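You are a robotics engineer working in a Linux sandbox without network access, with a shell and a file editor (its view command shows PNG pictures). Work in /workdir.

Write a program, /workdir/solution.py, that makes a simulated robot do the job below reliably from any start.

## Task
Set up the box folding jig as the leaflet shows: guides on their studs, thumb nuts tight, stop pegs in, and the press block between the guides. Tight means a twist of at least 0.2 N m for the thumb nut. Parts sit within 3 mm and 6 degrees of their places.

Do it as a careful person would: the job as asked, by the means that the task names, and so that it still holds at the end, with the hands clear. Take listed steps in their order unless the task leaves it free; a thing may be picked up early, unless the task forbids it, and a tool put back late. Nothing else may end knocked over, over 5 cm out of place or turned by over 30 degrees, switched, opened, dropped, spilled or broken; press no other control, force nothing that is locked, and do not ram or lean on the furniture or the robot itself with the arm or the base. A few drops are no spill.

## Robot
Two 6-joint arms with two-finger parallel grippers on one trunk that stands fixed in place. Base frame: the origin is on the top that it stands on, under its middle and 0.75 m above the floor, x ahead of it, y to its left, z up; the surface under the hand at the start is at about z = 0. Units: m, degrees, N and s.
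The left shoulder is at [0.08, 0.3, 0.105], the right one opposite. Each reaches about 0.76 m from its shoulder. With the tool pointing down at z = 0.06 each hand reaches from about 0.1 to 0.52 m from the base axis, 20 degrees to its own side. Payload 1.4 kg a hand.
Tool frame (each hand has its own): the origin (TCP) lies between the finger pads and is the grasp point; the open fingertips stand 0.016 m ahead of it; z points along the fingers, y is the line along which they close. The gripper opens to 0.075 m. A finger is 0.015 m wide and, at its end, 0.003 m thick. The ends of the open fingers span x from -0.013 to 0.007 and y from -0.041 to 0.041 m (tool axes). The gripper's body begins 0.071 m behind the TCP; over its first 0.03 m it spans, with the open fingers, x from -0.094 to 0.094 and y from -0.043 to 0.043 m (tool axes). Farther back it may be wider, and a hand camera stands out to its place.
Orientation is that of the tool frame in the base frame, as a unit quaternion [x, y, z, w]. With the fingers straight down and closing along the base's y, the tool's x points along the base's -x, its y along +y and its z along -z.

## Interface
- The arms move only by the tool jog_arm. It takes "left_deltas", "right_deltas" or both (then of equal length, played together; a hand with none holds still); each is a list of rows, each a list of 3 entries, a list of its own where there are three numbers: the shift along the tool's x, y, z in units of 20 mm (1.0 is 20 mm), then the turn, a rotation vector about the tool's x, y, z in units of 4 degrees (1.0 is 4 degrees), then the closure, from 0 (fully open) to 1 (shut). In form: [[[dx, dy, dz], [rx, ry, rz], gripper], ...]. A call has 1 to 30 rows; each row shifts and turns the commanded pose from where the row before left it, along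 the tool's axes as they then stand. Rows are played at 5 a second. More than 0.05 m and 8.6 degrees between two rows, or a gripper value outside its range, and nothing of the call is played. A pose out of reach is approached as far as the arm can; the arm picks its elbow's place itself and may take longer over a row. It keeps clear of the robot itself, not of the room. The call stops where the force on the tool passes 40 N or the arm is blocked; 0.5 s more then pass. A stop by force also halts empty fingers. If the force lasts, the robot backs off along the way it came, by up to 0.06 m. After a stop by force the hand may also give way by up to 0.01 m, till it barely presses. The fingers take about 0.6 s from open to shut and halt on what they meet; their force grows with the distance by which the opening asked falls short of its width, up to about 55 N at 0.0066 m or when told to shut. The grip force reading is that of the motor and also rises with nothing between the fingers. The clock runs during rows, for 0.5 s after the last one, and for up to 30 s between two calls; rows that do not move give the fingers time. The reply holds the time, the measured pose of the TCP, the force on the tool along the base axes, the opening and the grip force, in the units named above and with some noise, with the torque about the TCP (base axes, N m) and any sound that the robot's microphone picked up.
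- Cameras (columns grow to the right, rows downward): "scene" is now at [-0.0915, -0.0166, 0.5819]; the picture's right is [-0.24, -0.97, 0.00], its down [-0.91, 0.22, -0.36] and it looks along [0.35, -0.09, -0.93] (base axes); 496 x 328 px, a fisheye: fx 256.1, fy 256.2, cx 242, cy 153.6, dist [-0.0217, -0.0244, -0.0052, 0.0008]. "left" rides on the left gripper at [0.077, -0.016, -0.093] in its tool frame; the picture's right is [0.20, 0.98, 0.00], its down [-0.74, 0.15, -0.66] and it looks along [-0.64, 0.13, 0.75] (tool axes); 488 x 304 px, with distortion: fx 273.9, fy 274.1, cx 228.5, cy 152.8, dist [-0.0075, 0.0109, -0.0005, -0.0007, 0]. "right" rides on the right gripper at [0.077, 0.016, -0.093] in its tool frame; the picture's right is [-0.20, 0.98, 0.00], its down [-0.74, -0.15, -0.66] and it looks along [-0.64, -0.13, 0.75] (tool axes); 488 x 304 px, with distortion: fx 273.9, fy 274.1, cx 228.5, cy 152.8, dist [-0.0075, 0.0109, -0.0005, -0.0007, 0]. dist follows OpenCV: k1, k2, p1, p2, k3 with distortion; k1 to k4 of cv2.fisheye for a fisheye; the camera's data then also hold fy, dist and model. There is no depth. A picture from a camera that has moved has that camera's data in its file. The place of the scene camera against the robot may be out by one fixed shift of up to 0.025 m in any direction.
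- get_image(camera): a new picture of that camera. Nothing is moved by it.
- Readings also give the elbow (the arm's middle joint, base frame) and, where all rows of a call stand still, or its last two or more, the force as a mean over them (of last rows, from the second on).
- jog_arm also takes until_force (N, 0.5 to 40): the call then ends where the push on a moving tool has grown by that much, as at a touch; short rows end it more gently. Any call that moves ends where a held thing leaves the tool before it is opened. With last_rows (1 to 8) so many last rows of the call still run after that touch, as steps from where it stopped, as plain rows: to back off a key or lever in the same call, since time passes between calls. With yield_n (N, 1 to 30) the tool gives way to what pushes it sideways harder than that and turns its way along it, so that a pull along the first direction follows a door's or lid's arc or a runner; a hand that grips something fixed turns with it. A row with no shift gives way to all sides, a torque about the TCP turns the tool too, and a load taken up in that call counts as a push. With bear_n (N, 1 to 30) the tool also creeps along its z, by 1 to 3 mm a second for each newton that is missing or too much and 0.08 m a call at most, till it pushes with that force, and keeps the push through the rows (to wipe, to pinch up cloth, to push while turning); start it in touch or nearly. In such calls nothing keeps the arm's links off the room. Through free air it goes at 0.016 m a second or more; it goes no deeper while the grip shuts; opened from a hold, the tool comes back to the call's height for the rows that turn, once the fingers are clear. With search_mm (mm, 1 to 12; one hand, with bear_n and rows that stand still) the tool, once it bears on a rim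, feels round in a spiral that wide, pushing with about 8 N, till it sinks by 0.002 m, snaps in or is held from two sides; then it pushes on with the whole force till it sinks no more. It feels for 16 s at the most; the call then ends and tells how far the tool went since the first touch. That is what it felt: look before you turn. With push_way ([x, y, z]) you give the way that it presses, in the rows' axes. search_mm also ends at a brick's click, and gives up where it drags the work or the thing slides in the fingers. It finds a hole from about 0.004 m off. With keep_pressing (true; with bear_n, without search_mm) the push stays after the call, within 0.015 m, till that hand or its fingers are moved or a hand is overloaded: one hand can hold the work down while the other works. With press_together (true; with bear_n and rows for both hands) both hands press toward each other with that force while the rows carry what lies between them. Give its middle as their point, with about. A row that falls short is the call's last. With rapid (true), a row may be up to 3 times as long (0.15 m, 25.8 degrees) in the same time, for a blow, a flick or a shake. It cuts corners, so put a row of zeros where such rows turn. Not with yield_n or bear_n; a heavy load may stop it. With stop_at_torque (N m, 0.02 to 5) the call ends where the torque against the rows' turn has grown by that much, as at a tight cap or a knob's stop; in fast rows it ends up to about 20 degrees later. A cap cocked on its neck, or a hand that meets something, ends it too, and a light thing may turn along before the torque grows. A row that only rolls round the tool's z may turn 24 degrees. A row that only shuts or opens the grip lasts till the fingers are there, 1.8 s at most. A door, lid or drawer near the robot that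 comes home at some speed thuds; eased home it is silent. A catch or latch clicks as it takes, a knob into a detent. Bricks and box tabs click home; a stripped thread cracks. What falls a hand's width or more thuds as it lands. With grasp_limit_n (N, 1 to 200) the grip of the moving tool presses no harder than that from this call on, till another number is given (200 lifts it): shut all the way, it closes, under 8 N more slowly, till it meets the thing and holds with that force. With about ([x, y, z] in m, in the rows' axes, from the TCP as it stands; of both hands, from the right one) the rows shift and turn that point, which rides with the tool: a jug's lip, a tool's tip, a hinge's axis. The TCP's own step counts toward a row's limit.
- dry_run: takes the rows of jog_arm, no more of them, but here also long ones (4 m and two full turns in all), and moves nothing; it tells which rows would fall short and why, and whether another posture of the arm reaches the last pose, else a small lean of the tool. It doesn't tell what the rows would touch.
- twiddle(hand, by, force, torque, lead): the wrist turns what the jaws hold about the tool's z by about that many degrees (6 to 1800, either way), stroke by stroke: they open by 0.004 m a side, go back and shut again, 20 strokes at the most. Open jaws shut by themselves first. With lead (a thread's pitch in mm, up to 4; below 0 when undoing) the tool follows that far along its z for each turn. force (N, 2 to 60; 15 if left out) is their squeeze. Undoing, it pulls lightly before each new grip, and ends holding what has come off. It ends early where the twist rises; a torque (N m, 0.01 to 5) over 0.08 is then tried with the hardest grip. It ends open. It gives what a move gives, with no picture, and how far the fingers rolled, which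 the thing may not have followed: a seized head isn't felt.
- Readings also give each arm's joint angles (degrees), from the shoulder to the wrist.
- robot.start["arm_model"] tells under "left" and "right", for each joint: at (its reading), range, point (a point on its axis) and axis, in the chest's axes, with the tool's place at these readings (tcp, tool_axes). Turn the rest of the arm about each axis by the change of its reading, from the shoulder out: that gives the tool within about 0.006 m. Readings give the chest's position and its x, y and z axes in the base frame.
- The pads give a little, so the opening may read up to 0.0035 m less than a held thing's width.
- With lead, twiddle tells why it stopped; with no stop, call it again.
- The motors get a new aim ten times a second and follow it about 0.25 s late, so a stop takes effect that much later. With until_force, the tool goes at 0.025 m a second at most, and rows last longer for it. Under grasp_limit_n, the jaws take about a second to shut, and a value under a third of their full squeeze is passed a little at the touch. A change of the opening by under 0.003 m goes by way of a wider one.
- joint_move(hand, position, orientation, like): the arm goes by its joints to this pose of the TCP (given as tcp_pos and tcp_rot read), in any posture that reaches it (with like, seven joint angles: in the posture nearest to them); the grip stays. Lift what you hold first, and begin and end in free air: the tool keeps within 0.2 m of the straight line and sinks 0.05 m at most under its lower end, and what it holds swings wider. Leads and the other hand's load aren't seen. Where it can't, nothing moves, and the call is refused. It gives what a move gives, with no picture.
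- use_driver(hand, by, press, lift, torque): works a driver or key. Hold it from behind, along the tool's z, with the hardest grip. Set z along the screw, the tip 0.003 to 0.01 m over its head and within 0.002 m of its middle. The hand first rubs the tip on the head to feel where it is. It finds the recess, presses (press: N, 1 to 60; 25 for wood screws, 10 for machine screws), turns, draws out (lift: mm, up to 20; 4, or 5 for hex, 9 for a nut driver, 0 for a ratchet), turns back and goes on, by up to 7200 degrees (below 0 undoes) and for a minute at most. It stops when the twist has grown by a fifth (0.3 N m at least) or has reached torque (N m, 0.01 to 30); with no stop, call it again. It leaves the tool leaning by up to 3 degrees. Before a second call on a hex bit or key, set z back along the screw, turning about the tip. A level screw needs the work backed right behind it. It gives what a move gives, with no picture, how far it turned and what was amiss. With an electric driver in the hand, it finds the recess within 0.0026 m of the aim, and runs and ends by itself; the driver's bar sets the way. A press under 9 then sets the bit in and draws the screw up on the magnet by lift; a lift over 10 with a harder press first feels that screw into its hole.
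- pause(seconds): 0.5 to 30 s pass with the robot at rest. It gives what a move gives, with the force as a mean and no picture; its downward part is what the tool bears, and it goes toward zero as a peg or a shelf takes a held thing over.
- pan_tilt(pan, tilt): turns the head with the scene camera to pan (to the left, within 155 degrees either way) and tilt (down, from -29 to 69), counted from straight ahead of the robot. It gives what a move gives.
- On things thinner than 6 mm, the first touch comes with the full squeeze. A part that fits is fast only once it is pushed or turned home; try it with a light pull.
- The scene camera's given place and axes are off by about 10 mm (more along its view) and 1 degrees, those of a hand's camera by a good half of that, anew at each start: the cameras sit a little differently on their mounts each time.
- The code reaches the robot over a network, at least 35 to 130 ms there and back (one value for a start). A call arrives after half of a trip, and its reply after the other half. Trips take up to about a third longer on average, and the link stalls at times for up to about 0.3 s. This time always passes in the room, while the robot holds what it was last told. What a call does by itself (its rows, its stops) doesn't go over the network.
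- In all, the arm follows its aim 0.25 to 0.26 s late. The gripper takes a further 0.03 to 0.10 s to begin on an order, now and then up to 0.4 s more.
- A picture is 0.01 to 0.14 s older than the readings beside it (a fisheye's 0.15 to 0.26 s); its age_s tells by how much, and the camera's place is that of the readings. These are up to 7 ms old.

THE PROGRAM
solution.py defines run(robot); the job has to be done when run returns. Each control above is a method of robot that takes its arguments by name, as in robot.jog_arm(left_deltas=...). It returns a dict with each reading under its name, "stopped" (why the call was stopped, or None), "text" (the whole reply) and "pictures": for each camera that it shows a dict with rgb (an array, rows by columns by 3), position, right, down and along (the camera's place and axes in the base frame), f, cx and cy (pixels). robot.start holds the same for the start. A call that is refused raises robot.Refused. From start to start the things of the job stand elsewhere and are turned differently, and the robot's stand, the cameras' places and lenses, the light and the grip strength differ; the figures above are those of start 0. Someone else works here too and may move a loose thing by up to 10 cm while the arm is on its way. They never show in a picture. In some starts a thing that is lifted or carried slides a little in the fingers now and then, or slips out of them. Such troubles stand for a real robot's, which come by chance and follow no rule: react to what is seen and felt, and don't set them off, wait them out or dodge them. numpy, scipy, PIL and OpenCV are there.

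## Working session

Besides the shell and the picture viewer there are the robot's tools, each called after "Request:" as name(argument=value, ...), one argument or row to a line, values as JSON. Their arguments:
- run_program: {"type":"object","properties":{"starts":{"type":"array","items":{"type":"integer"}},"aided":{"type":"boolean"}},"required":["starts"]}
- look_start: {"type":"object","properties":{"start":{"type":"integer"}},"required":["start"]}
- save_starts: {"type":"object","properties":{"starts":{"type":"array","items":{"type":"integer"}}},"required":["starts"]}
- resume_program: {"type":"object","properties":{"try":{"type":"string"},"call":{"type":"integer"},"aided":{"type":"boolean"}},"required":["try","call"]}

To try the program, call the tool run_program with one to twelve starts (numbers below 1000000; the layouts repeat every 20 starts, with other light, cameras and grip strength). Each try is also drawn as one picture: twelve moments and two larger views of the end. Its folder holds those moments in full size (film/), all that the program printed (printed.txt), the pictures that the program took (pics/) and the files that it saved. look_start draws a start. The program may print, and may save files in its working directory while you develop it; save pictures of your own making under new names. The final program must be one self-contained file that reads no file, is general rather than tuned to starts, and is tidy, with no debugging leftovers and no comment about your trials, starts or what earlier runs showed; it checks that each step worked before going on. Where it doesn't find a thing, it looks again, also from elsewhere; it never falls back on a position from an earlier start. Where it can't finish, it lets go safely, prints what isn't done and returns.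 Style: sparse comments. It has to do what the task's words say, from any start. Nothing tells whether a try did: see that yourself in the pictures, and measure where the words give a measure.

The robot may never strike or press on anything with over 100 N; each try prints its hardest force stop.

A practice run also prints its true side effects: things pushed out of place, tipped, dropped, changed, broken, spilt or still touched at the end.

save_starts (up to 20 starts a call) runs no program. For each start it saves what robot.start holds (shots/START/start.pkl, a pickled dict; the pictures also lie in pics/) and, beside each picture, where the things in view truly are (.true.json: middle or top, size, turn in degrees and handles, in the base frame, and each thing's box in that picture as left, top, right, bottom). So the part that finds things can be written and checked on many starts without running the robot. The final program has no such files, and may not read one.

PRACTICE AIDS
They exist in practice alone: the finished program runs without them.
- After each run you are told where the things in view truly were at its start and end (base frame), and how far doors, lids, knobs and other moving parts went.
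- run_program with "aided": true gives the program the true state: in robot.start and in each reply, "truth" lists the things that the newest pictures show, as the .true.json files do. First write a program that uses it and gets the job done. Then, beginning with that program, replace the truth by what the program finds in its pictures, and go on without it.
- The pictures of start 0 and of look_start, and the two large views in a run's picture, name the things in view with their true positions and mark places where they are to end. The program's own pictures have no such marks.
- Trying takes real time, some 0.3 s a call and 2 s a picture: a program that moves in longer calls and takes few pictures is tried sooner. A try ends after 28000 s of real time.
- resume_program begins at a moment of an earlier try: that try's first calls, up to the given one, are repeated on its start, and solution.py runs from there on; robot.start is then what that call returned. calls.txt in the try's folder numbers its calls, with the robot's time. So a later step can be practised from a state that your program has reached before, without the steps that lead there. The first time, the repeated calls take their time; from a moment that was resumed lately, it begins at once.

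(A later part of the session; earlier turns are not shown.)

```bash
cd /workdir; cat src/g_moves.py
```

```text
from f_eyes import *  # build: drop


# ---------------------------------------------------------------- handling

def log(*a):  # build: drop
    pass  # build: drop


class Handler(Bench):
    """Moves of one arm: going, taking, fitting and letting go."""

    def start(self):
        self.find_plate()
        self.arms = [Arm(self.call, side, self.robot.start, self.scene_base) for side in ("left", "right")]
        for arm in self.arms:
            arm.anchor()
            arm.follow([arm.q - 3 * DEG * SHOULDER, self.parking(arm)], width=SPAN)
            arm.parked = True
        self.survey()

    @staticmethod
    def parking(arm):
        side = 1 if arm.side == "left" else -1
        return arm.chain.inverse(frame(rot(Z * side * 0.5) @ DOWN, (0.28, side * 0.43, 0.135)))[0]

    def park(self, arm):
        if not arm.parked:
            self.travel(arm, self.parking(arm))
            arm.parked = True

    def engage(self, arm):
        """Clears the table for an arm. True if it had yet to be calibrated."""
        for other in self.arms:
            if other is not arm:
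                self.park(other)
        fresh = not arm.calibrated
        if fresh:
            self.calibrate(arm)
        return fresh

    def travel(self, arm, q, width=None):
        """Goes to joint angles over whatever is in the way."""
        span = arm.width if width is None else max(arm.width, width)
        arm.follow(route(arm, q, span, self.obstacles(arm.held)), width=width)

    def viewpoint(self, arm, point, distance=0.095, roll=0.0):
        """Joint angles from which the hand's camera sees a point well; None if there are none."""
        choices = [(yaw, tilt) for yaw in np.arange(-180, 180, 15) for tilt in (0, 10, -10, 20, 30)]
        poses = np.array([frame(rot(Z * yaw * DEG) @ rot(-Y * tilt * DEG) @ DOWN, point) @ flat(0.012, 0, -distance)
                          for yaw, tilt in choices])
        q, room = arm.solve(poses)
        costs = (np.array(choices)[:, 1] / 15) ** 2 + (q[:, 5] - roll) ** 2 * 3
        for k in np.argsort(costs):
            if room[k] > ROOM and clearance(arm.hand(poses[k], SPAN), self.obstacles(arm.held)) > 12 * MM:
                return q[k]
        return None

    def calibrate(self, arm):
        """Learns the arm's errors from three views of the mat."""
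        views = 0
        for roll, width in ((-1.2, SPAN), (0.0, 0.03), (1.2, 0.055), (0.6, SPAN), (-0.6, 0.04), (0.0, SPAN)):
            q = self.viewpoint(arm, MAT.centre, 0.11 - 0.01 * views, roll if arm.side == "left" else -roll)
            if q is not None:
                arm.follow([q], width=width)
                views += self.look(arm, reaches=(60, 45, 30, 20, 12, 8, 5, 3, 3)[2 * (views > 1):])
            if views == 3:
                arm.calibrated = True
                return
        raise Trouble(f"the {arm.side} camera did not find the mat")

    @staticmethod
    def above(arm, T, rise):
        """Joint angles that put the tool about rise over a pose."""
        path = arm.line(shifted(T, Z * rise), arm.solve(T)[0])
        short = T[2, 3] + rise - arm.pose(path[-1])[2, 3]
        return path[-1] - SHOULDER * short / norm((inv(arm.base) @ T)[:2, 3] - arm.chain.points[0, :2])

    @staticmethod
    def reach(arm, goal, tolerance=2 * MM, tries=2):
        """Goes straight to a tool pose and corrects what the friction leaves."""
        for _ in range(tries):
            arm.follow(arm.line(goal), 0.08)
            if norm(offset(goal, arm.pose())[:3]) < tolerance:
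                break

    @staticmethod
    def rise(arm, height, width=None):
        """Sets the fingers, if asked, and goes straight up."""
        path = arm.line(shifted(arm.pose(), Z * height))
        short = arm.pose()[2, 3] + height - arm.pose(path[-1])[2, 3]
        path = np.vstack([path, path[-1] - SHOULDER * short / 0.45])
        arm.follow(path, 0.08, width=width, jaws_first=width is not None)

    def pick(self, arm, part, grip, turn):
        """Takes a part. False if it was not where it was thought to be."""
        before = part.T
        T = part.T @ turn @ grip.T
        top = apply(part.T, part.shape.points)[:, 2].max()
        steep = angle(T[:3, 2], -Z) > 32 * DEG
        q = self.viewpoint(arm, part.centre, 0.05, arm.solve(T)[0][5]) if steep else None
        if q is not None:
            self.travel(arm, q, grip.opening)
        for hover in (q is None, True)[:1 + (q is not None)]:
            if hover:
                T = part.T @ turn @ grip.T
                self.travel(arm, self.above(arm, T, top + 24 * MM - T[2, 3]), grip.opening)
            self.look(arm)
            if not part.seen and not (hover and steep):
                part.found = False
            if not part.found or self.apart(part, before):
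                return False
        for _ in range(3):
            self.reach(arm, part.T @ turn @ grip.T)
            self.look(arm)
            miss = offset(part.T @ turn @ grip.T, arm.pose())
            log("at part", miss, part.seen)  # build: drop
            if not part.found or self.apart(part, before):
                self.rise(arm, top + 24 * MM - arm.pose()[2, 3])
                return False
            if norm(miss[:3]) < 2.5 * MM:
                break
        part.T = part.T @ turn
        self.grasp(arm, part, grip)
        return True

    @staticmethod
    def apart(part, T):
        d = offset(part.T, T)
        turn = norm(d[3:]) if part.shape.period else angle(part.T[:3, 2], T[:3, 2])
        return norm(d[:3]) > 12 * MM or turn > 12 * DEG

    def grasp(self, arm, part, grip):
        """Shuts the fingers, which centre the part between them, and lifts it."""
        height = arm.pose()[2, 3]
        nominal = inv(grip.T)
        d = offset(inv(arm.pose()) @ part.T, nominal)
        middle = apply(inv(arm.pose()), part.centre)
        arm.taken = moved(nominal, np.r_[0, 0, 0, 0, d[4], 0])
        arm.taken[[0, 2], 3] += (middle - apply(arm.taken, part.shape.centre))[[0, 2]]
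        arm.held, arm.grip = part, arm.taken
        self.rise(arm, 22 * MM, 0.0)
        log("width", arm.width, "rose", arm.pose()[2, 3] - height)  # build: drop
        if not -4.5 * MM < arm.width - grip.width < 3 * MM or arm.pose()[2, 3] < height + 12 * MM:
            if arm.width > 3 * MM:
                self.reach(arm, shifted(arm.pose(), Z * (height - arm.pose()[2, 3])), tries=1)
            self.release(arm, 25 * MM)
            raise Trouble(f"the {part.name} was not lifted")

    @staticmethod
    def trim(arm, point, aim):
        """Brings a point of the held part over an aim by the wrist's joints alone."""
        for _ in range(3):
            here = apply(arm.held.T, point)
            miss = (aim - here)[:2]
            log("trim", miss * 1000)  # build: drop
            if norm(miss) < 0.6 * MM:
                break
            arm.follow([arm.q + np.r_[0, 0, 0, np.linalg.solve(arm.jacobian(here)[:2, 3:5], miss), 0]])

    def watch(self, arm):
        """Looks at the held part, more widely if it has slid in the fingers."""
        self.look(arm)
        if not arm.held.seen:
            axes = np.kron(np.eye(2), arm.pose()[:3, :3])
            self.look(arm, {arm.held: axes @ spread(6, 0.7, 6, 2, 15, 2) @ axes.T}, (40, 28, 18, 12, 8, 5, 3, 3))
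        if not arm.held.seen:
            raise Trouble(f"the {arm.held.name} does not sit in the fingers as it should")

    def insert(self, arm, place, goal):
        """Brings the held part over its fit and lowers it by the shoulder alone, which keeps the aim."""
        part, entry = arm.held, place.entry
        slack = 2.5 * MM if part.shape is BLOCK else 0.7 * MM
        for attempt in range(7):
            bias = rot(Z * attempt * 2.4) @ X * 1.3 * MM * (attempt > 1)
            self.reach(arm, shifted(goal, Z * (entry + 4 * MM)) @ inv(arm.grip), 3 * MM)
            for last in (False, False, True):
                self.watch(arm)
                here = apply(part.T, place.tip)
                drift = arm.jacobian(here)[:3, 1]
                aim = apply(goal, place.tip) + Z * entry + bias
                aim = aim + drift / drift[2] * (here[2] - aim[2])
                log("hover", offset(part.T, goal), "miss", (aim - here)[:2] * 1000, "grip", offset(arm.grip, arm.taken))  # build: drop
                if norm((aim - here)[:2]) < slack:
                    break
                if norm((aim - here)[:2]) > 4 * MM or norm(offset(part.T, goal)[3:5]) > 3 * DEG:
                    self.reach(arm, shifted(goal, Z * (entry + 4 * MM)) @ inv(arm.grip), 3 * MM)
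                else:
                    self.trim(arm, place.tip, aim)
                    if norm((aim - here)[:2]) < 2 * MM:
                        break
            log("MISS", (aim - apply(part.T, place.tip))[:2] * 1000)  # build: drop
            depth = part.T[2, 3] - goal[2, 3] - entry + 9 * MM
            arm.follow([arm.q - SHOULDER * depth / drift[2]], 0.03, free=False)
            log("sunk", place.name, offset(part.T, goal), arm.force)  # build: drop
            if part.T[2, 3] - goal[2, 3] < entry - 3.5 * MM and self.lower(arm, goal):
                return
            self.rise(arm, goal[2, 3] + entry + 7 * MM - part.T[2, 3])
        raise Trouble(f"the {part.name} did not go into its place")

    @staticmethod
    def lower(arm, goal):
        """Presses the held part lightly down to a pose. True if it got there."""
        for push in (3 * MM, 8 * MM):
            if arm.held.T[2, 3] - goal[2, 3] > 1 * MM:
                arm.follow(arm.line(shifted(goal, -Z * push) @ inv(arm.grip)), 0.04, free=False)
                log("seat", offset(arm.held.T, goal), arm.force)  # build: drop
            if arm.held.T[2, 3] - goal[2, 3] < 2 * MM:
                return True
        return False

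    def release(self, arm, height):
        arm.held = None
        self.rise(arm, height, min(max(arm.width, 8 * MM) + 12 * MM, SPAN))

    def put(self, arm, place, turn):
        """Sets the held part at a place, lets go and looks how it sits."""
        part, goal = arm.held, place.T @ turn
        self.travel(arm, self.above(arm, goal @ inv(arm.grip), place.entry + 14 * MM))
        self.watch(arm)
        if place.entry:
            self.insert(arm, place, goal)
        else:
            self.lower(arm, goal)
        top = apply(part.T, part.shape.points)[:, 2].max()
        self.release(arm, top + 20 * MM - arm.pose()[2, 3])
        for swing in (0, 1, -1):
            if swing:
                q = self.viewpoint(arm, apply(place.T, part.shape.centre), 0.07, arm.q[5] + swing * 1.2)
                if q is None:
                    continue
                self.travel(arm, q, 0.06)
            part.T, part.found = place.T, True
            self.look(arm, {part: UNSURE})
            log("put", place.name, part.seen, offset(part.T, place.T))  # build: drop
            if part.seen:
                break
```

```bash
cd /workdir; cat src/d_arm.py src/e_plan.py
```

```text
from c_vision import *  # build: drop


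# ---------------------------------------------------------------- the arms

class Chain:
    """An arm's kinematics in the base frame, for one set of joint angles or many."""

    def __init__(self, model, chest):
        self.real = [i for i, axis in enumerate(model["axis"]) if np.any(axis)]
        self.rest = np.radians(model["at"])[self.real]
        self.limits = np.radians(model["range"])[self.real]
        self.points = np.array(model["point"])[self.real] + chest
        self.axes = unit(np.array(model["axis"])[self.real])
        self.home = frame(Rotation.from_matrix(np.transpose(model["tool_axes"])).as_matrix(), model["tcp"] + chest)
        self.twists = np.zeros((6, 4, 4))
        for twist, axis, point in zip(self.twists, self.axes, self.points):
            twist[:3, :3], twist[:3, 3] = skew(axis), np.cross(point, axis)

    def forward(self, q):
        """The tool's pose and its Jacobian."""
        a = (q - self.rest)[..., None, None]
        steps = np.eye(4) + np.sin(a) * self.twists + (1 - np.cos(a)) * (self.twists @ self.twists)
        for j in range(1, 6):
            steps[..., j, :, :] = steps[..., j - 1, :, :] @ steps[..., j, :, :]
        T = steps[..., 5, :, :] @ self.home
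        axes = (steps[..., :3, :3] @ self.axes[..., None])[..., 0]
        points = (steps[..., :3, :3] @ self.points[..., None])[..., 0] + steps[..., :3, 3]
        return T, np.swapaxes(np.concatenate([np.cross(axes, T[..., None, :3, 3] - points), axes], -1), -1, -2)

    def inverse(self, goal, q=None):
        """Joint angles for a pose, and whether they reach it; the limits are not looked at."""
        if q is None:
            wrist = goal[..., :3, 3] - 0.04 * goal[..., :3, 0] - 0.18 * goal[..., :3, 2] - self.points[0]
            azimuth = np.arctan2(wrist[..., 1], wrist[..., 0])
            yaw = np.arctan2(-goal[..., 0, 1] - goal[..., 1, 0], goal[..., 1, 1] - goal[..., 0, 0])
            q = np.tile(self.rest, goal.shape[:-2] + (1,))
            q[..., 0], q[..., 5] = azimuth * self.axes[0, 2], wrap(yaw - azimuth) * self.axes[5, 2]
        weight = np.repeat([1.0, 0.2], 3)
        for _ in range(20):
            T, J = self.forward(q)
            turn = np.cross(T[..., :3, :3], goal[..., :3, :3], axis=-2).sum(-1) / 2
            miss = np.concatenate([goal[..., :3, 3] - T[..., :3, 3], turn], -1) * weight
            if norm(miss).max() < 1e-6:
                break
            Jt = np.swapaxes(J, -1, -2) * weight
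            step = np.linalg.solve(Jt @ np.swapaxes(Jt, -1, -2) + 1e-6 * np.eye(6), Jt @ miss[..., None])[..., 0]
            q = q + step / np.maximum(np.abs(step).max(-1, keepdims=True) / 0.4, 1)
        return q, norm(miss) < 1e-4


SPAN = 0.075
ROW = 0.2
SHOULDER = np.eye(6)[1]
PLAY = spread(0.8, 0.8, 0.6, 0.2, 0.2, 0.2)
FRICTION = np.radians([[0.45, 1.4, 1.1, 1.35, 1.2, 0.9], [-0.45, -1.9, -1.1, -1.45, -1.2, -0.85]])


class Trouble(Exception):
    """A step did not work."""


class Arm:
    """An arm whose true pose is learnt from its camera and whose joint friction is led by the command."""

    def __init__(self, call, side, start, base):
        self.call, self.side, self.base = call, side, base
        self.chain = Chain(start["arm_model"][side], np.array(start["chest position"]))
        self.offsets, self.nudge = np.zeros(6), np.zeros(6)
        self.cov = block_diag(spread(20, 20, 8, 0.7, 0.7, 2), np.diag(np.radians([2, 2, 2, 3.5, 3, 3]) ** 2), PLAY)
        self.lead = FRICTION.copy()
        self.held = self.grip = self.taken = self.command = None
        self.anchored = self.calibrated = self.parked = False
        self.closure = 0.0
        self.q = self.chain.rest
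        self.note(start)
        self.mount = inv(self.reading) @ View(start["pictures"][side]).T
        self.mount_cov = spread(7, 4, 7, 0.4, 0.4, 0.4)

    def note(self, reply):
        side, before = self.side, self.q
        self.reading = frame(Rotation.from_quat(reply[side + "_tcp_rot"]).as_matrix(), reply[side + "_tcp_pos"])
        self.q = self.chain.inverse(self.reading, np.radians(reply[side + "_joint angles"])[self.chain.real])[0]
        self.width = reply[side + "_width"]
        self.force, self.torque = np.array(reply[side + "_wrist_force"]), np.array(reply[side + "_torque"])
        keep = np.exp(-np.abs(self.q - before).sum() / (25 * DEG))
        self.nudge *= keep
        self.cov[12:] *= keep
        self.cov[:, 12:] *= keep
        self.cov[12:, 12:] += (1 - keep ** 2) * PLAY

    def pose(self, q=None):
        """The tool's pose in the world."""
        T = self.base @ self.chain.forward((self.q if q is None else q) + self.offsets)[0]
        T[..., :3, :3] = rot(self.nudge[3:]) @ T[..., :3, :3]
        T[..., :3, 3] += self.nudge[:3]
        return T

    def jacobian(self, point):
        """How the joints move a point that rides with the tool."""
        J = np.kron(np.eye(2), self.base[:3, :3]) @ self.chain.forward(self.q + self.offsets)[1]
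        return carried(point - self.pose()[:3, 3]) @ J

    def solve(self, T, seed=None):
        """Joint angles for tool poses in the world, and their distance from the limits (below 0: out of reach)."""
        T = np.array(T)
        T[..., :3, :3] = rot(-self.nudge[3:]) @ T[..., :3, :3]
        T[..., :3, 3] -= self.nudge[:3]
        q, reached = self.chain.inverse(inv(self.base) @ T, None if seed is None else seed + self.offsets)
        q = q - self.offsets
        room = np.minimum(q - self.chain.limits[:, 0], self.chain.limits[:, 1] - q).min(-1) - 2.2 * DEG
        return q, np.where(reached, room, -1.0)

    def camera(self):
        """The camera's pose and its Jacobian with respect to the learnt errors."""
        tool = self.pose()
        T = tool @ self.mount
        eye = T[:3, 3]
        return T, np.hstack([carried(eye - self.base[:3, 3]), self.jacobian(eye), carried(eye - tool[:3, 3])])

    def learn(self, seen, cov):
        """Takes in the camera's pose, and its covariance, as fitted to a picture."""
        for last in (False, True):
            T, J = self.camera()
            prior = J @ self.cov @ J.T
            gain = self.cov @ J.T @ np.linalg.inv(prior)
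            step = gain @ offset(seen, T)
            self.base = moved(self.base, step[:6])
            self.offsets += step[6:12]
            self.nudge += step[12:]
            if last:
                self.cov = self.cov - gain @ (prior - cov) @ gain.T

    def hand(self, T=None, width=None):
        T = self.pose() if T is None else T
        half = (self.width if width is None else width) / 2
        fingers = [Body(FINGERS[side], T @ flat(0, side * half, 0)) for side in (1, -1)]
        return fingers + [Body(HAND, T), Body(CAMERA, T @ self.mount)]

    def anchor(self):
        """Makes the commanded pose known again; in free air only."""
        low, high = self.chain.limits.T
        T = self.chain.forward(np.clip(self.q + self.lead.mean(0), low + 0.01, high - 0.01))[0]
        self.call("joint_move", hand=self.side, position=T[:3, 3].tolist(),
                  orientation=Rotation.from_matrix(T[:3, :3]).as_quat().tolist())
        self.command, self.anchored = T, True

    def play(self, aims, closures, **options):
        """Sends joint aims as rows."""
        low, high = self.chain.limits.T
        stretch = 3 if options.get("rapid") else 1
        rows, command = [], self.command
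        for T, closure in zip(self.chain.forward(np.clip(aims, low + 0.003, high - 0.003))[0], closures):
            d, start = offset(T, command), command
            count = int(max(norm(d[:3]) / 0.049, norm(d[3:]) / (8.5 * DEG)) / stretch) + 1
            for k in range(1, count + 1):
                after = T if k == count else moved(start, d * k / count)
                step, command = inv(command) @ after, after
                shift, turn = np.round([step[:3, 3] / 0.02, rotvec(step[:3, :3]) / (4 * DEG)], 9).tolist()
                rows.append([shift, turn, closure])
        self.parked = False
        for k in range(0, len(rows), 30):
            reply = self.call("jog_arm", **{self.side + "_deltas": rows[k:k + 30]}, **options)
            self.closure = rows[k:k + 30][-1][2]
            if reply["stopped"] or "out of reach" in reply["text"]:
                self.command, self.anchored = self.reading, False
                raise Trouble(reply["stopped"] or "a pose was out of reach")
        self.command = command

    def follow(self, path, speed=0.22, turn=60 * DEG, width=None, jaws_first=False, free=True, **options):
        """Runs through joint angles, each joint's aim ahead by its friction; if free, it eases off at the end."""
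        path = np.vstack([self.q, path])
        poses = self.chain.forward(path)[0]
        steps = np.array([offset(b, a) for a, b in zip(poses, poses[1:])])
        times = np.r_[0, np.cumsum(np.maximum(norm(steps[:, :3]) / speed, norm(steps[:, 3:]) / turn) + 1e-6)]
        count = int(times[-1] / ROW + 0.5) + 2
        pace = np.r_[0.0, 0.5, np.ones(count - 2), 0.4]
        samples = np.transpose([np.interp(np.cumsum(pace) / pace.sum() * times[-1], times, q) for q in path.T])
        aims, slack, way, run = [], self.q.copy(), np.zeros(6), np.zeros(6)
        for q in samples[1:]:
            going = np.abs(q - slack) > 0.06 * DEG
            run = np.where(going, np.where(np.sign(q - slack) == way, run, 0) + np.abs(q - slack), run)
            way, slack = np.where(going, np.sign(q - slack), way), np.where(going, q, slack)
            lead = np.choose((1 - way).astype(int), [self.lead[0], self.lead.mean(0), self.lead[1]])
            aims += [samples[0] + lead] * (not aims) + [q + lead]
        aims = [self.q + self.lead.mean(0)] * 2 * jaws_first + aims + [aims[-1]] + [path[-1] + self.lead.mean(0)] * free
        closures = [self.closure if width is None else self.closure_for(width)] * len(aims)
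        if jaws_first:
            closures[0] = self.closure
        self.play(np.array(aims), closures, rapid=bool(norm(steps[:, 3:]).sum() > 25 * DEG), **options)
        if free:
            miss = np.clip(path[-1] - self.q, -0.8 * DEG, 0.8 * DEG)
            gain = 0.3 * np.clip(run / (0.6 * DEG), 0, 1) * (np.abs(path[-1] - self.q) < 2 * DEG)
            self.lead += miss * gain * np.array([way > 0, way < 0])
            self.lead = FRICTION * np.clip(self.lead / FRICTION, 0.6, 1.45)

    def line(self, goal, start=None):
        """Joint angles along the straight way to a pose, as far as they are in reach."""
        q = self.q if start is None else start
        T = self.pose(q)
        d = offset(goal, T)
        count = int(max(norm(d[:3]) / (8 * MM), norm(d[3:]) / (6 * DEG))) + 1
        path, room = self.solve([moved(T, d * k / count) for k in range(1, count + 1)], q)
        return np.vstack([q, path[:np.argmax(np.r_[room, -1] < -1.5 * DEG)]])

    @staticmethod
    def closure_for(width):
        return float(np.clip(1 - width / SPAN, 0, 1))

    def jaws(self, width):
        """Eases the joints off and moves the fingers alone."""
        self.play(np.array([self.q + self.lead.mean(0)] * 2), [self.closure, self.closure_for(width)])
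from d_arm import *  # build: drop


# ---------------------------------------------------------------- planning

ROOM = 2 * DEG


class Grip:
    """A way to hold a thing: the tool's pose T in its frame, its width there and the opening around it.

    With the thing turned by rest, the fingertips are at x with their lower corner at the height tip.
    """

    def __init__(self, x, tip, tilt, width, opening, yaw=0.0, rest=np.eye(3), cost=0.0):
        a = tilt * DEG
        lean = frame(rot(-Y * a) @ DOWN, np.multiply((-9 * np.sin(a), 0, 12.7 * np.cos(a) + 6 * abs(np.sin(a))), MM))
        self.T = frame(rest.T) @ flat(x * MM, 0, tip * MM, yaw) @ lean
        self.width, self.opening = width * MM, opening * MM
        self.cost = cost + (tilt / 22) ** 2


def grips(shape):
    tilts = (0, 6, -6, 12, -12, 18, -18, 24, 30)
    if shape is NUT:
        return [Grip(0, 5.5, tilt, 25.5, 42) for tilt in tilts]
    if shape is PEG:
        lying = [Grip(17, -5.5, tilt, 16, 34, yaw, shape.rests[1]) for yaw in (0, np.pi)
                 for tilt in (0, 18, -18, 36, -36, 40, -40)]
        return [Grip(0, 11, tilt, 16, 34) for tilt in tilts + (35, 40)] + lying
    if shape is BLOCK:
        return [Grip(0, 44, tilt, 36, 60) for tilt in tilts + (35, 40)]
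    return [Grip(-45.2, 13.5, tilt, 14, 27, yaw) for yaw in (np.pi / 2, -np.pi / 2) for tilt in tilts]


def spins(shape):
    step = shape.period or 15 * DEG
    return np.array([flat(0, 0, 0, a) for a in np.arange(0, 2 * np.pi - 1e-6, step)])


def clearance(movers, bodies, enough=0.02):
    """The least distance between two sets of bodies, up to enough."""
    least = enough
    for a in movers:
        for b in bodies:
            if norm(a.centre - b.centre) < a.shape.radius + b.shape.radius + least:
                for one, other in ((a, b), (b, a)):
                    T = inv(other.T) @ one.T
                    middle = apply(T, one.shape.centre)
                    near = [piece for piece in other.shape.pieces
                            if piece.gap(middle[None])[0] < one.shape.radius + least]
                    if near and one.shape.radius < 0.15:
                        points = apply(T, one.shape.skin)
                        least = min(least, *(piece.gap(points).min() for piece in near))
    return least


def stance(arm, poses, opening, rise, obstacles):
    """Of some tool poses the one that is best to reach from rise above: its cost and index, or None."""
    raised = poses.copy()
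    raised[:, 2, 3] += rise
    q, room = arm.solve(poses)
    if room.max() > ROOM:
        room = np.minimum(room, arm.solve(raised, q)[1])
    costs = 3 * np.maximum(1 - room / (8 * DEG), 0) ** 2 + 0.3 * (q[:, 5] / 2) ** 2
    best = None
    for k in np.argsort(costs):
        if best and costs[k] >= best[0]:
            break
        if room[k] > ROOM:
            gap = clearance(arm.hand(poses[k], opening), obstacles, 8 * MM)
            if gap > 2 * MM:
                cost = costs[k] + 3 * max(1 - gap / (8 * MM), 0) ** 2
                best = min(best or (cost, k), (cost, k))
    return best


def sweep(arm, grip, point, obstacles):
    """The longest run of headings, clockwise, through which the hand can turn a nut at a point."""
    out = point - apply(arm.base, arm.chain.points[0])
    yaws = np.arctan2(out[1], out[0]) + np.arange(120, -121, -6) * DEG
    poses = np.array([flat(*point, yaw) @ grip.T for yaw in yaws])
    q, room = arm.solve(poses)
    room = np.minimum(room, arm.solve(flat(0, 0, THREAD_TOP - NUT_SEAT) @ poses, q)[1])
    best = run = []
    for yaw, T, margin in zip(yaws, poses, room):
        free = margin > 2.5 * DEG and clearance(arm.hand(T, grip.opening), obstacles, 4 * MM) > 2.3 * MM
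        run = run + [yaw] if free else []
        best = max(best, run, key=len)
    return best


def route(arm, goal, width, obstacles, margin=10 * MM):
    """Joint angles from here to the goal, swung up at the shoulder just enough to pass over everything."""
    def movers(q):
        T = arm.pose(q)
        return arm.hand(T, width) + ([Body(arm.held.shape, T @ arm.grip)] if arm.held else [])

    def lifted(q, height):
        for _ in range(40):
            if min(apply(body.T, body.shape.points)[:, 2].min() for body in movers(q)) >= height:
                break
            q = q - DEG * SHOULDER
        return q

    count = int(np.abs((goal - arm.q) * (1, 1, 1, 0.5, 0.5, 0.3)).max() / (2.5 * DEG)) + 2
    far = norm((arm.pose(goal) - arm.pose())[:2, 3]) > 0.06
    for height in np.arange(60 if far and not arm.held else 20, 111, 10) * MM:
        path = [lifted(q, height) for q in np.linspace(arm.q, goal, count)]
        if all(clearance(movers(q), obstacles, margin) >= margin for q in path):
            break
    return np.array(path + [goal])
```

```bash
cd /workdir; cat src/f_eyes.py
```

```text
from e_plan import *  # build: drop


# ---------------------------------------------------------------- knowing where things are

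RESTING = spread(10, 10, 0.5, 0.4, 0.4, 10)
ROUGH = spread(10, 10, 2, 1, 1, 10)
SEATED = spread(0.4, 0.4, 0.3, 0.3, 0.3, 2)
UNSURE = spread(3, 3, 4, 4, 4, 5)
HELD = spread(1.2, 0.4, 1.2, 1, 3, 1)


class Bench:
    """The robot's picture of the table: the parts, the arms and the means to update them."""

    def __init__(self, robot):
        self.robot, self.arms = robot, []
        self.parts = ([Body(GUIDES[colour], name=colour + " guide") for colour in GUIDES for _ in range(2)]
                      + [Body(BLOCK, name="press block")] + [Body(NUT, name="thumb nut") for _ in range(4)]
                      + [Body(PEG, name="stop peg") for _ in range(2)])

    def call(self, control, **arguments):
        reply = getattr(self.robot, control)(**arguments)
        if control != "get_image":
            for arm in self.arms:
                arm.note(reply)
                if arm.held:
                    arm.held.T = arm.pose() @ arm.grip
        return reply

    def picture(self, camera):
        return View(self.call("get_image", camera=camera)["pictures"][camera])

    def known(self):
        return FIXED + [part for part in self.parts if part.found]

    def obstacles(self, *besides):
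        return [body for body in self.known() + [TABLE, LEAFLET] if body not in besides and body is not MAT]

    @staticmethod
    def region(view, x, y, heights):
        """The part of a picture that shows the space over a rectangle about the plate's middle."""
        grid = np.linspace(-1, 1, 25)
        seen = apply(inv(view.T), [(min(a * x, 0.16), b * y, z) for a in grid for b in grid for z in heights])
        mask = np.zeros(view.size[::-1], np.uint8)
        if (seen[:, 2] > 0.01).sum() > 2:
            corners = np.clip(view.lens(seen[seen[:, 2] > 0.01]), -3000, 3000)
            cv2.fillConvexPoly(mask, cv2.convexHull(corners.astype(np.int32)), 1)
        return mask

    def evidence(self, view, shape, others):
        """Above 0 where the picture has the shape's colour, 0 where it may be something else."""
        evidence = 2 * view.maps[shape.colour] - 1
        if shape.colour in WARM:
            sure = np.maximum(self.region(view, 0.155, 0.365, [BOARD_TOP]), view.maps["gold"] * (shape is not BLOCK))
            evidence = np.minimum(evidence, sure)
        others = [body for body in others if body not in FIXED]
        return evidence * self.region(view, 0.25, 0.48, [0, 0.03]) * (1 - paint(view, others, 2))

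    def relocate(self, view, part, hands):
        """Looks all over a picture for a part."""
        others = [body for body in self.known() if body is not part] + hands
        evidence = self.evidence(view, part.shape, others)
        tried, best, camera, slack = [], 0.0, view.T, 0.5 * view.fisheye
        for score, area, T in search(view, part.shape, evidence, tumbled=part.shape is PEG or not view.fisheye):
            probe = Body(part.shape, T)
            fresh = all(norm(offset(T, other) * np.repeat([30, 2], 3)) > 0.8 for other in tried)
            if len(tried) < 6 and fresh and score > (0.4 - slack) * area and self.alone(view, probe, evidence):
                tried.append(T)
                _, tally = fit(view, spread(*[0.01] * 6), [probe], others + [probe], {probe: ROUGH},
                               reaches=(4, 3, 3) if view.fisheye else (12, 7, 4, 3))
                view.T = camera
                samples, fitting = tally.get(probe, (0, 0))
                score = slide(view, probe, evidence, 1)[0] + slack * area
                merit = score * fitting / (samples + 1) * (1 if T[2, 2] > 0.9 else 0.9)
                if merit > best and fitting > (0.4 if view.fisheye else 0.6) * samples:
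                    best, part.T = merit, probe.T
        part.found = part.found or best > 0
        return best > 0

    @staticmethod
    def alone(view, probe, evidence):
        """Whether the colour ends at the outline, as it would not on a bigger thing."""
        near, far = (2, 4) if view.fisheye else (5, 9)
        around = paint(view, [probe], far) > paint(view, [probe], near)
        return (evidence[around] > 0).mean() < 0.3

    def find_plate(self):
        """Sets the world frame by the green mat, as the scene camera sees it."""
        for pan, tilt in ((3, 50), (20, 50), (-15, 55)):
            self.call("pan_tilt", pan=pan, tilt=tilt)
            self.call("pause", seconds=0.5)
            view = self.picture("scene")
            _, labels, stats, _ = cv2.connectedComponentsWithStats((view.maps["green"] > 0.5).astype(np.uint8))
            for k in 1 + np.argsort(-stats[1:, 4])[:3]:
                points = view.on_plane(np.argwhere(labels == k)[:, ::-1].astype(float), PLATE_TOP)
                (x, y), sides, turn = cv2.minAreaRect(points[:, :2].astype(np.float32))
                if 0.1 < min(sides) and max(sides) < 0.17:
                    self.scene_base = inv(flat(x, y, 0, wrap(turn * DEG, np.pi / 2)))
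                    return view
        raise Trouble("the jig plate was not found")

    def survey(self, view=None):
        """Finds the loose parts in a picture of the scene camera."""
        view = view or self.picture("scene")
        given = view.T
        view.T = self.scene_base @ given
        hands = [body for arm in self.arms for body in arm.hand()]
        fit(view, spread(12, 12, 12, 1.5, 1.5, 2), [MAT, BOARD], FIXED + hands, reaches=(8, 6, 4, 3, 3))
        self.scene_base = view.T @ inv(given)
        for part in self.parts:
            if part.found:
                count, share = colour_share(view, part, self.known() + hands)
                if count >= 10 and share < (0.6 if part.home is None else 0.25):
                    part.found, part.home = False, None
        for part in self.parts:
            if not part.found:
                self.relocate(view, part, hands)
        return view

    def look(self, arm, doubts=None, reaches=(16, 9, 5, 3, 3)):
        """Fits the arm's pose, what it holds and the parts nearby to a picture of its camera.

        A part whose outline is found there is marked as seen; doubts overrides how well parts are known.
        """
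        view = self.picture(arm.side)
        if arm.mount_cov[0, 0] > (0.25 * MM) ** 2 and not arm.held and arm.width > 0.01:
            self.fit_mount(arm, view)
        prior, J = arm.camera()
        axes = np.kron(np.eye(2), arm.pose()[:3, :3])
        expected = {}
        for part in self.parts:
            if part is arm.held:
                expected[part] = arm.pose() @ arm.taken, axes @ HELD @ axes.T
            elif part.home is not None:
                expected[part] = part.home, SEATED
            else:
                T = settled(part.shape, part.T)
                expected[part] = T, UNSURE if T is part.T else RESTING
        left_out = []
        for first in (True, False):
            view.T, hand = prior, arm.hand()[:2]
            for part in self.parts:
                part.T, part.seen = expected[part][0], False
            near = [part for part in self.parts if part.found and part not in left_out and sees(view, part)
                    and norm(part.centre - prior[:3, 3]) < 0.22 + part.shape.radius]
            loose = {part: (doubts or {}).get(part, expected[part][1]) for part in near}
            covs, tally = fit(view, J @ arm.cov @ J.T, [MAT, BOARD, PLATE, RACK] + near, self.known() + hand, loose,
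                              hand + [arm.held] * bool(arm.held), reaches)
            if not arm.calibrated and tally.get(MAT, (0, 0))[1] < max(0.6 * tally.get(MAT, (0, 0))[0], 50):
                return False
            missing = [part for part in near if not self.confirm(view, part, tally, hand)]
            for part in near:
                if not part.seen and part is not arm.held:
                    part.T = expected[part][0]
            if not first:
                break
            left_out = [part for part in near if not part.seen and part is not arm.held and tally[part][1] > 5]
            for part in missing:
                part.found = part.home is not None or part is arm.held
            for part in self.parts:
                if not part.found and self.relocate(view, part, hand):
                    expected[part] = settled(part.shape, part.T), ROUGH
                    left_out = [other for other in left_out if other is not part] + [None]
            if not left_out:
                break
        arm.learn(view.T, covs[view])
        if arm.held:
            if arm.held.seen:
                arm.grip = inv(arm.pose()) @ arm.held.T
                if norm(offset(arm.grip, arm.taken) / np.repeat([2 * MM, 4 * DEG], 3)) > 1:
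                    arm.taken = arm.grip
            arm.held.T = arm.pose() @ arm.grip
        self.view, self.tally = view, tally  # build: drop
        return True

    def confirm(self, view, part, tally, hand):
        """Marks a part as seen if the fit found it. False if it should be in plain sight and is not."""
        count, share = colour_share(view, part, self.known() + hand)
        samples, fitting = tally.get(part, (0, 0))
        part.seen = samples >= 20 and fitting > 0.5 * samples and share > 0.7
        radius = part.shape.radius * view.f[0] / norm(part.centre - view.T[:3, 3])
        return part.seen or count < 0.6 * radius ** 2 or not view.inside(view.project(part.centre), 15)[0]

    def fit_mount(self, arm, view):
        """Finds from the fingers' outlines how the camera sits on the hand."""
        view.T = arm.mount
        fingers = arm.hand(np.eye(4))[:2]
        coarse = (40, 30, 20, 12) if arm.mount_cov[0, 0] > (3 * MM) ** 2 else ()
        covs, tally = fit(view, arm.mount_cov, fingers, fingers, reaches=coarse + (8, 5, 3, 3))
        if all(fitting > 0.4 * samples for samples, fitting in tally.values()):
            arm.mount, arm.mount_cov = view.T, covs[view]
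```

```bash
cd /workdir; cat src/c_vision.py
```

```text
from b_shapes import *  # build: drop


# ---------------------------------------------------------------- pictures

GRAZING = 0.2
WARM = ["yellow", "wood", "table"]


def ramp(v, low, high):
    return np.clip((v - low) / (high - low), 0, 1).astype(np.float32)


class View:
    """One picture with its lens, its colour maps and the camera's pose T."""

    def __init__(self, picture):
        self.f = np.array([picture["f"], picture.get("fy", picture["f"])])
        self.c = np.array([picture["cx"], picture["cy"]])
        self.dist = np.array(picture.get("dist", np.zeros(5)), float)
        self.fisheye = picture.get("model") == "fisheye"
        axes = np.c_[picture["right"], picture["down"], picture["along"]]
        self.T = frame(Rotation.from_matrix(axes).as_matrix(), picture["position"])
        light = cv2.GaussianBlur((picture["rgb"].astype(np.float32) / 255) ** 2.2, (0, 0), 0.7)
        rgb = 255 * light ** (1 / 2.2)
        self.size = np.array(rgb.shape[1::-1])
        few = rgb[::3, ::3].reshape(-1, 3)
        few = few[(np.ptp(few, axis=1) < 0.25 * few.max(1)) & (few.max(1) > 70) & (few.max(1) < 245)]
        if len(few) > 300:
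            grey = np.median(few / few.mean(1, keepdims=True), axis=0)
            rgb = rgb / grey.astype(np.float32)
        self.rgb, self.light = rgb, light
        r, g, b = np.moveaxis(rgb, 2, 0)
        total = r + g + b + 20
        yellowness, redness = (np.minimum(r, g) - b) / total, (r - g) / total
        red = ramp(redness, 0.15, 0.22) * ramp(yellowness, 0.14, 0.09)
        warm = ramp((r - b) / total, 0.07, 0.14) * (1 - red)
        self.maps = {
            "green": ramp(-redness, 0.04, 0.09) * ramp((g - b) / total, -0.01, 0.02),
            "blue": ramp((b - r) / total, 0.06, 0.15) * ramp((b - g) / total, 0.02, 0.06),
            "yellow": warm * ramp(yellowness, 0.06, 0.12),
            "gold": warm * ramp(yellowness, 0.13, 0.18),
            "red": red,
            "wood": warm * ramp(yellowness, 0.22, 0.16),
            "grey": ramp(np.ptp(rgb, axis=2) / total, 0.12, 0.06) * ramp(total, 120, 180),
            "dark": ramp(rgb.max(2), 110, 80) * ramp(np.ptp(rgb, axis=2), 26, 14),
        }

    def lens(self, p):
        """Camera coordinates to pixels."""
        k = self.dist
        if self.fisheye:
            r = np.hypot(p[:, 0], p[:, 1]) + 1e-12
            a = np.arctan2(r, p[:, 2])
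            bent = a * (1 + k[0] * a ** 2 + k[1] * a ** 4 + k[2] * a ** 6 + k[3] * a ** 8)
            return p[:, :2] * (np.where(a < 1.35, bent, a) / r)[:, None] * self.f + self.c
        x, y = (p[:, :2] / np.maximum(p[:, 2:], 0.005)).T
        r2 = np.minimum(x * x + y * y, 2.0)
        s = 1 + r2 * (k[0] + r2 * (k[1] + r2 * k[4]))
        near = r2 < 2.0
        u = x * s + near * (2 * k[2] * x * y + k[3] * (r2 + 2 * x * x))
        v = y * s + near * (2 * k[3] * x * y + k[2] * (r2 + 2 * y * y))
        return np.c_[u, v] * self.f + self.c

    def project(self, points):
        return self.lens(apply(inv(self.T), np.atleast_2d(points)))

    def rays(self, pixels):
        """Unit rays through the pixels, in the base frame."""
        pixels = np.atleast_2d(pixels)
        m = (pixels - self.c) / self.f
        for _ in range(7 if self.fisheye else 3):
            r = norm(m)[:, None] + 1e-12
            d = np.c_[m * np.sin(r) / r, np.cos(r)] if self.fisheye else np.c_[m, np.ones(len(m))]
            m = m + (pixels - self.lens(d)) / self.f
        return unit(d) @ self.T[:3, :3].T

    def on_plane(self, pixels, z):
        rays = self.rays(pixels)
        return self.T[:3, 3] + rays * ((z - self.T[2, 3]) / np.minimum(rays[:, 2], -1e-3))[:, None]

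    def inside(self, pixels, border=0):
        return np.all((pixels >= border) & (pixels <= self.size - 1 - border), axis=-1)

    def sample(self, image, pixels):
        grid = np.ascontiguousarray(pixels.reshape(len(pixels), -1, 2), np.float32)
        out = cv2.remap(image, grid, None, cv2.INTER_LINEAR, borderMode=cv2.BORDER_REPLICATE)
        return out.reshape(pixels.shape[:-1] + image.shape[2:])


def cast(view, bodies, pixels):
    """For each pixel the index of the nearest body (-1: none) and its distance."""
    rays = view.rays(pixels)
    depth = np.full(len(rays), np.inf)
    index = np.full(len(rays), -1)
    for i, body in enumerate(bodies):
        eye = apply(inv(body.T), view.T[:3, 3])
        local = rays @ body.T[:3, :3]
        for piece in body.shape.pieces:
            t = piece.hit(eye, local)
            index[t < depth] = i
            depth = np.minimum(depth, t)
    return index, depth


def outline(view, body, spacing):
    """Samples along a body's contours and the rims of its holes.

    Gives the points (body frame), pixels, outward normals in the picture and a rim flag.
    """
    eye = apply(inv(body.T), view.T[:3, 3])
    to_camera = inv(view.T) @ body.T
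    starts, ends, inner, rim = [], [], [], []
    for piece in body.shape.pieces:
        if piece.colour:
            front = piece.facets[:, :3] @ eye + piece.facets[:, 3] > 0
            e = piece.edges[front[piece.edges[:, 2]] != front[piece.edges[:, 3]]]
            if len(piece.points) <= 12 and piece.colour in ("blue", "yellow"):
                facing = (piece.facets[:, :3] @ eye + piece.facets[:, 3]) / norm(eye - piece.centre)
                e = e[facing[e[:, 2:]].max(1) > GRAZING]
            starts.append(piece.points[e[:, 0]])
            ends.append(piece.points[e[:, 1]])
            inner.append(np.tile(piece.points.mean(0), (len(e), 1)))
            rim += [False] * len(e)
    for ring, side in body.shape.rims:
        centre = ring.mean(0)
        if side * unit(eye - centre)[2] > 0.35:
            starts.append(ring)
            ends.append(np.roll(ring, 1, 0))
            inner.append(2 * ring - centre)
            rim += [True] * len(ring)
    if not rim:
        return np.zeros((0, 3)), np.zeros((0, 2)), np.zeros((0, 2)), np.zeros(0, bool)
    a, b, inner, rim = np.vstack(starts), np.vstack(ends), np.vstack(inner), np.array(rim)
    reach = np.maximum(np.minimum(norm(a - eye), norm(b - eye)), 0.06)
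    length = np.r_[0, np.cumsum(np.minimum(norm(np.cross(a - eye, b - eye)) / reach ** 2, 3) * view.f[0])]
    s = np.arange(spacing / 2, length[-1], spacing)
    i = np.searchsorted(length, s) - 1
    points = a[i] + (b - a)[i] * ((s - length[i]) / (length[i + 1] - length[i]))[:, None]
    seen = apply(to_camera, points)
    pixels = view.lens(seen)
    along = unit(view.lens(apply(to_camera, points + 1e-4 * unit(b - a)[i])) - pixels)
    normals = np.c_[along[:, 1], -along[:, 0]]
    inward = view.lens(apply(to_camera, points + 1e-4 * unit(inner[i] - points))) - pixels
    normals *= -np.sign((normals * inward).sum(1))[:, None]
    keep = (seen[:, 2] > 0.02) & view.inside(pixels, 4)
    return points[keep], pixels[keep], normals[keep], rim[i][keep]


def visible_outline(view, body, bodies, spacing=3.0):
    """The outline's samples that nothing hides, each with a flag if its two sides are alike in colour."""
    points, pixels, normals, rim = outline(view, body, spacing)
    if not len(points):
        return points, pixels, normals, rim
    steps = np.array([-3.0, -0.7, 0.7, 3.5])
    probes = pixels[:, None] + normals[:, None] * steps[:, None]
    index, depth = (v.reshape(-1, 4) for v in cast(view, bodies, probes.reshape(-1, 2)))
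    own = index == bodies.index(body)
    colours = np.array([b.shape.colour for b in bodies] + ["table"])[index]
    distance = norm(apply(body.T, points) - view.T[:3, 3])
    clean = own[:, 0] & own[:, 1] & (depth[:, 1] > distance - 0.02) & (depth[:, 2:].min(1) > distance - 0.01)
    alike = np.isin(colours[:, 2:], WARM if body.shape.colour in WARM else body.shape.colour).any(1)
    apart = ~own[:, 2:].any(1) & (~alike | (not view.fisheye))
    keep = clean & np.where(rim, own.all(1) & (depth[:, 1] > distance - 0.003), apart)
    return points[keep], pixels[keep], normals[keep], (rim | alike)[keep]


def find_edges(view, colour, pixels, normals, alike, reach):
    """How far along its normal each sample's edge lies in the picture; nan where none is seen."""
    rows = np.arange(len(pixels))
    tangents = np.c_[-normals[:, 1], normals[:, 0]]

    def profile(image, at):
        centre = pixels[:, None] + normals[:, None] * at[..., None]
        return sum(view.sample(image, centre + k * tangents[:, None]) for k in (-1, 0, 1)) / 3

    shift, ok = np.zeros(len(pixels)), np.ones(len(pixels), bool)
    if colour in view.maps:
        at = np.arange(-reach - 3, reach + 3.1)
        member = profile(view.maps[colour], at[None])
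        score = (member[:, :-6] + member[:, 1:-5] - member[:, 5:-1] - member[:, 6:]) / 2
        sharp = score + 0.3 * (member[:, 2:-4] - member[:, 4:-2])
        best = np.argmax(sharp - 0.35 * np.abs(at[3:-3]) / reach, axis=1)
        shift = np.where(alike, 0, at[3:-3][best])
        ok = np.where(alike, reach <= 4, score[rows, best] > 0.5)
        width = 2.0
    else:
        width = float(reach)
    at = np.arange(-width - 1, width + 1.1, 0.5)
    rgb = profile(view.light, shift[:, None] + at)
    if colour in view.maps:
        contrast = unit(rgb[:, :2].mean(1) - rgb[:, -2:].mean(1))
        level = (rgb * contrast[:, None]).sum(2)
    else:
        level = rgb.sum(2) / np.sqrt(3)
    slope = (level[:, :-2] - level[:, 2:]) / (norm(rgb).mean(1, keepdims=True) + 0.02)
    k = np.argmax(slope[:, 1:-1], axis=1) + 1
    left, mid, right = slope[rows, k - 1], slope[rows, k], slope[rows, k + 1]
    ok &= (mid > 0.05) & (mid >= left) & (mid >= right)
    peak = at[k + 1] + 0.25 * (right - left) / np.maximum(2 * mid - left - right, 1e-6)
    return np.where(ok, shift + peak, np.nan)


def sees(view, body):
    p = apply(inv(view.T), body.centre)
    reach = norm(p)
    return reach < body.shape.radius or angle(p / reach, Z) < 0.9 + 0.4 * view.fisheye + body.shape.radius / reach


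def edge_samples(view, body, bodies, reach):
    """Outline points in the world, the pixel gradient of each, how far off its edge is seen and how many count."""
    points, pixels, normals, alike = visible_outline(view, body, bodies, 3.0 if reach < 5 else 6.0)
    if not len(points):
        return points, points, np.zeros(0), 0
    miss = find_edges(view, body.shape.colour, pixels, normals, alike, reach)
    if body is BOARD:
        beyond = pixels + normals * (np.nan_to_num(miss) + 4)[:, None]
        shaded = (points[:, 2] < BOARD_TOP - MM) & (not view.fisheye)
        miss[(view.sample(view.maps["wood"], beyond) < 0.5) | (points[:, 0] > 0.155) | shaded] = np.nan
    world = apply(body.T, points)
    seen = apply(inv(view.T), world)
    gradient = np.stack([((view.lens(seen + 1e-5 * e) - pixels) * normals).sum(1) / 1e-5 for e in np.eye(3)], 1)
    return world, gradient @ view.T[:3, :3].T, miss, len(miss) - (alike & np.isnan(miss)).sum() // 2


def fit(view, doubt, used, bodies, loose=None, riding=(), reaches=(12, 8, 5, 3, 3)):
    """Moves the camera and the loose bodies until the outlines of the used bodies lie on the picture's edges.

    doubt and the values of loose are covariances of poses; riding bodies move with the camera.
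    Gives the covariances afterwards and, for each body, the counts of samples and of those that fit.
    """
    loose = loose or {}
    slot = {body: slice(6 * k + 6, 6 * k + 12) for k, body in enumerate(loose)}
    prior = np.linalg.inv(block_diag(doubt, *loose.values()))
    bodies = [body for body in bodies if sees(view, body)]
    total = np.zeros(len(prior))
    for reach in reaches:
        rows, misses, owners, tally = [np.zeros((0, len(prior)))], [np.zeros(0)], [], {}
        for body in used:
            if body in bodies:
                world, gradient, miss, count = edge_samples(view, body, bodies, reach)
                J = np.zeros((len(miss), len(prior)))
                if body not in riding:
                    J[:, :6] = -np.c_[gradient, np.cross(world - view.T[:3, 3], gradient)]
                if body in slot:
                    J[:, slot[body]] = np.c_[gradient, np.cross(world - body.T[:3, 3], gradient)]
                ok = np.isfinite(miss)
                rows.append(J[ok])
                misses.append(miss[ok])
                owners += [body] * ok.sum()
                tally[body] = [count, 0]
        J, miss = np.vstack(rows), np.concatenate(misses)
        step = np.zeros(len(prior))
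        for scale in (0.7, 0.35, 0.25, 0.25):
            weight = (1 + ((miss - J @ step) / (reach * scale)) ** 2) ** -2 / (0.25 * reach) ** 2
            H = J.T @ (J * weight[:, None]) + prior
            step = np.linalg.solve(H, J.T @ (weight * miss) - prior @ total)
        total += step
        before, view.T = view.T, moved(view.T, step[:6])
        for body in loose:
            body.T = moved(body.T, step[slot[body]])
        for body in riding:
            body.T = view.T @ inv(before) @ body.T
    for body, good in zip(owners, np.abs(miss - J @ step) < 1.0):
        tally[body][1] += good
    cov = np.linalg.inv(H)
    return {view: cov[:6, :6], **{body: cov[k, k] for body, k in slot.items()}}, tally


def paint(view, bodies, grow=0):
    """The bodies' silhouette; without grow only their coloured pieces."""
    mask = np.zeros(view.size[::-1], np.uint8)
    for body in bodies:
        for piece in body.shape.pieces:
            seen = apply(inv(view.T) @ body.T, piece.points)
            if (grow or piece.colour) and seen[:, 2].min() > 0.005:
                corners = np.clip(view.lens(seen), -2000, 2000) * 16
                cv2.fillConvexPoly(mask, cv2.convexHull(corners.astype(np.int32)), 1, shift=4)
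    return cv2.dilate(mask, np.ones((2 * grow + 1,) * 2, np.uint8))


def colour_share(view, body, bodies):
    """How many pixels of a body should be in sight, and which share of them has its colour."""
    rows, columns = np.nonzero(cv2.erode(paint(view, [body]), np.ones((3, 3), np.uint8)))
    stride = len(rows) // 300 + 1
    rows, columns = rows[::stride], columns[::stride]
    if not len(rows):
        return 0, 0.0
    own = cast(view, bodies, np.c_[columns, rows].astype(float))[0] == bodies.index(body)
    return own.sum() * stride, view.maps[body.shape.colour][rows, columns][own].sum() / max(own.sum(), 1)


def slide(view, body, evidence, reach):
    """The best sum of evidence under the body's silhouette within reach, its area and its shift in pixels."""
    mask = paint(view, [body])
    x, y, w, h = cv2.boundingRect(mask)
    if not w:
        return -1.0, 1, np.zeros(2)
    padded = cv2.copyMakeBorder(evidence, reach, reach, reach, reach, cv2.BORDER_CONSTANT, value=0)
    window = padded[y:y + h + 2 * reach, x:x + w + 2 * reach]
    scores = cv2.matchTemplate(window, mask[y:y + h, x:x + w].astype(np.float32), cv2.TM_CCORR)
    _, best, _, at = cv2.minMaxLoc(scores)
    return best, int(mask.sum()), np.array(at, float) - reach


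def search(view, shape, evidence, tumbled=False):
    """Poses of a shape that cover blobs of the evidence, the best first, each with score and area."""
    blobs = cv2.morphologyEx((evidence > 0.3).astype(np.uint8), cv2.MORPH_OPEN, np.ones((2, 2), np.uint8))
    _, _, stats, centres = cv2.connectedComponentsWithStats(blobs)
    results = []
    for k in 1 + np.argsort(-stats[1:, 4])[:8]:
        spot = view.on_plane(centres[k], BOARD_TOP + shape.centre[2])[0]
        probe = Body(shape, resting(shape, np.eye(3), *spot[:2]))
        if not 0.2 < stats[k, 4] / max(paint(view, [probe]).sum(), 1) < 6:
            continue
        for n, rest in enumerate(shape.rests if tumbled else shape.rests[:1]):
            period = 2 * np.pi if n else shape.period
            for yaw in np.arange(0, period + 1e-6, 15 * DEG)[:-1] if period else [0.0]:
                place, R = spot, rot(Z * yaw) @ rest
                for reach in (int(stats[k, 2:4].max()) // 2 + 3, 4):
                    probe.T = resting(shape, R, *place[:2])
                    score, area, shift = slide(view, probe, evidence, reach)
                    place = view.on_plane(view.project(probe.centre) + shift, probe.centre[2])[0]
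                results.append((score, area, resting(shape, R, *place[:2])))
    return sorted(results, key=lambda result: -result[0])
```

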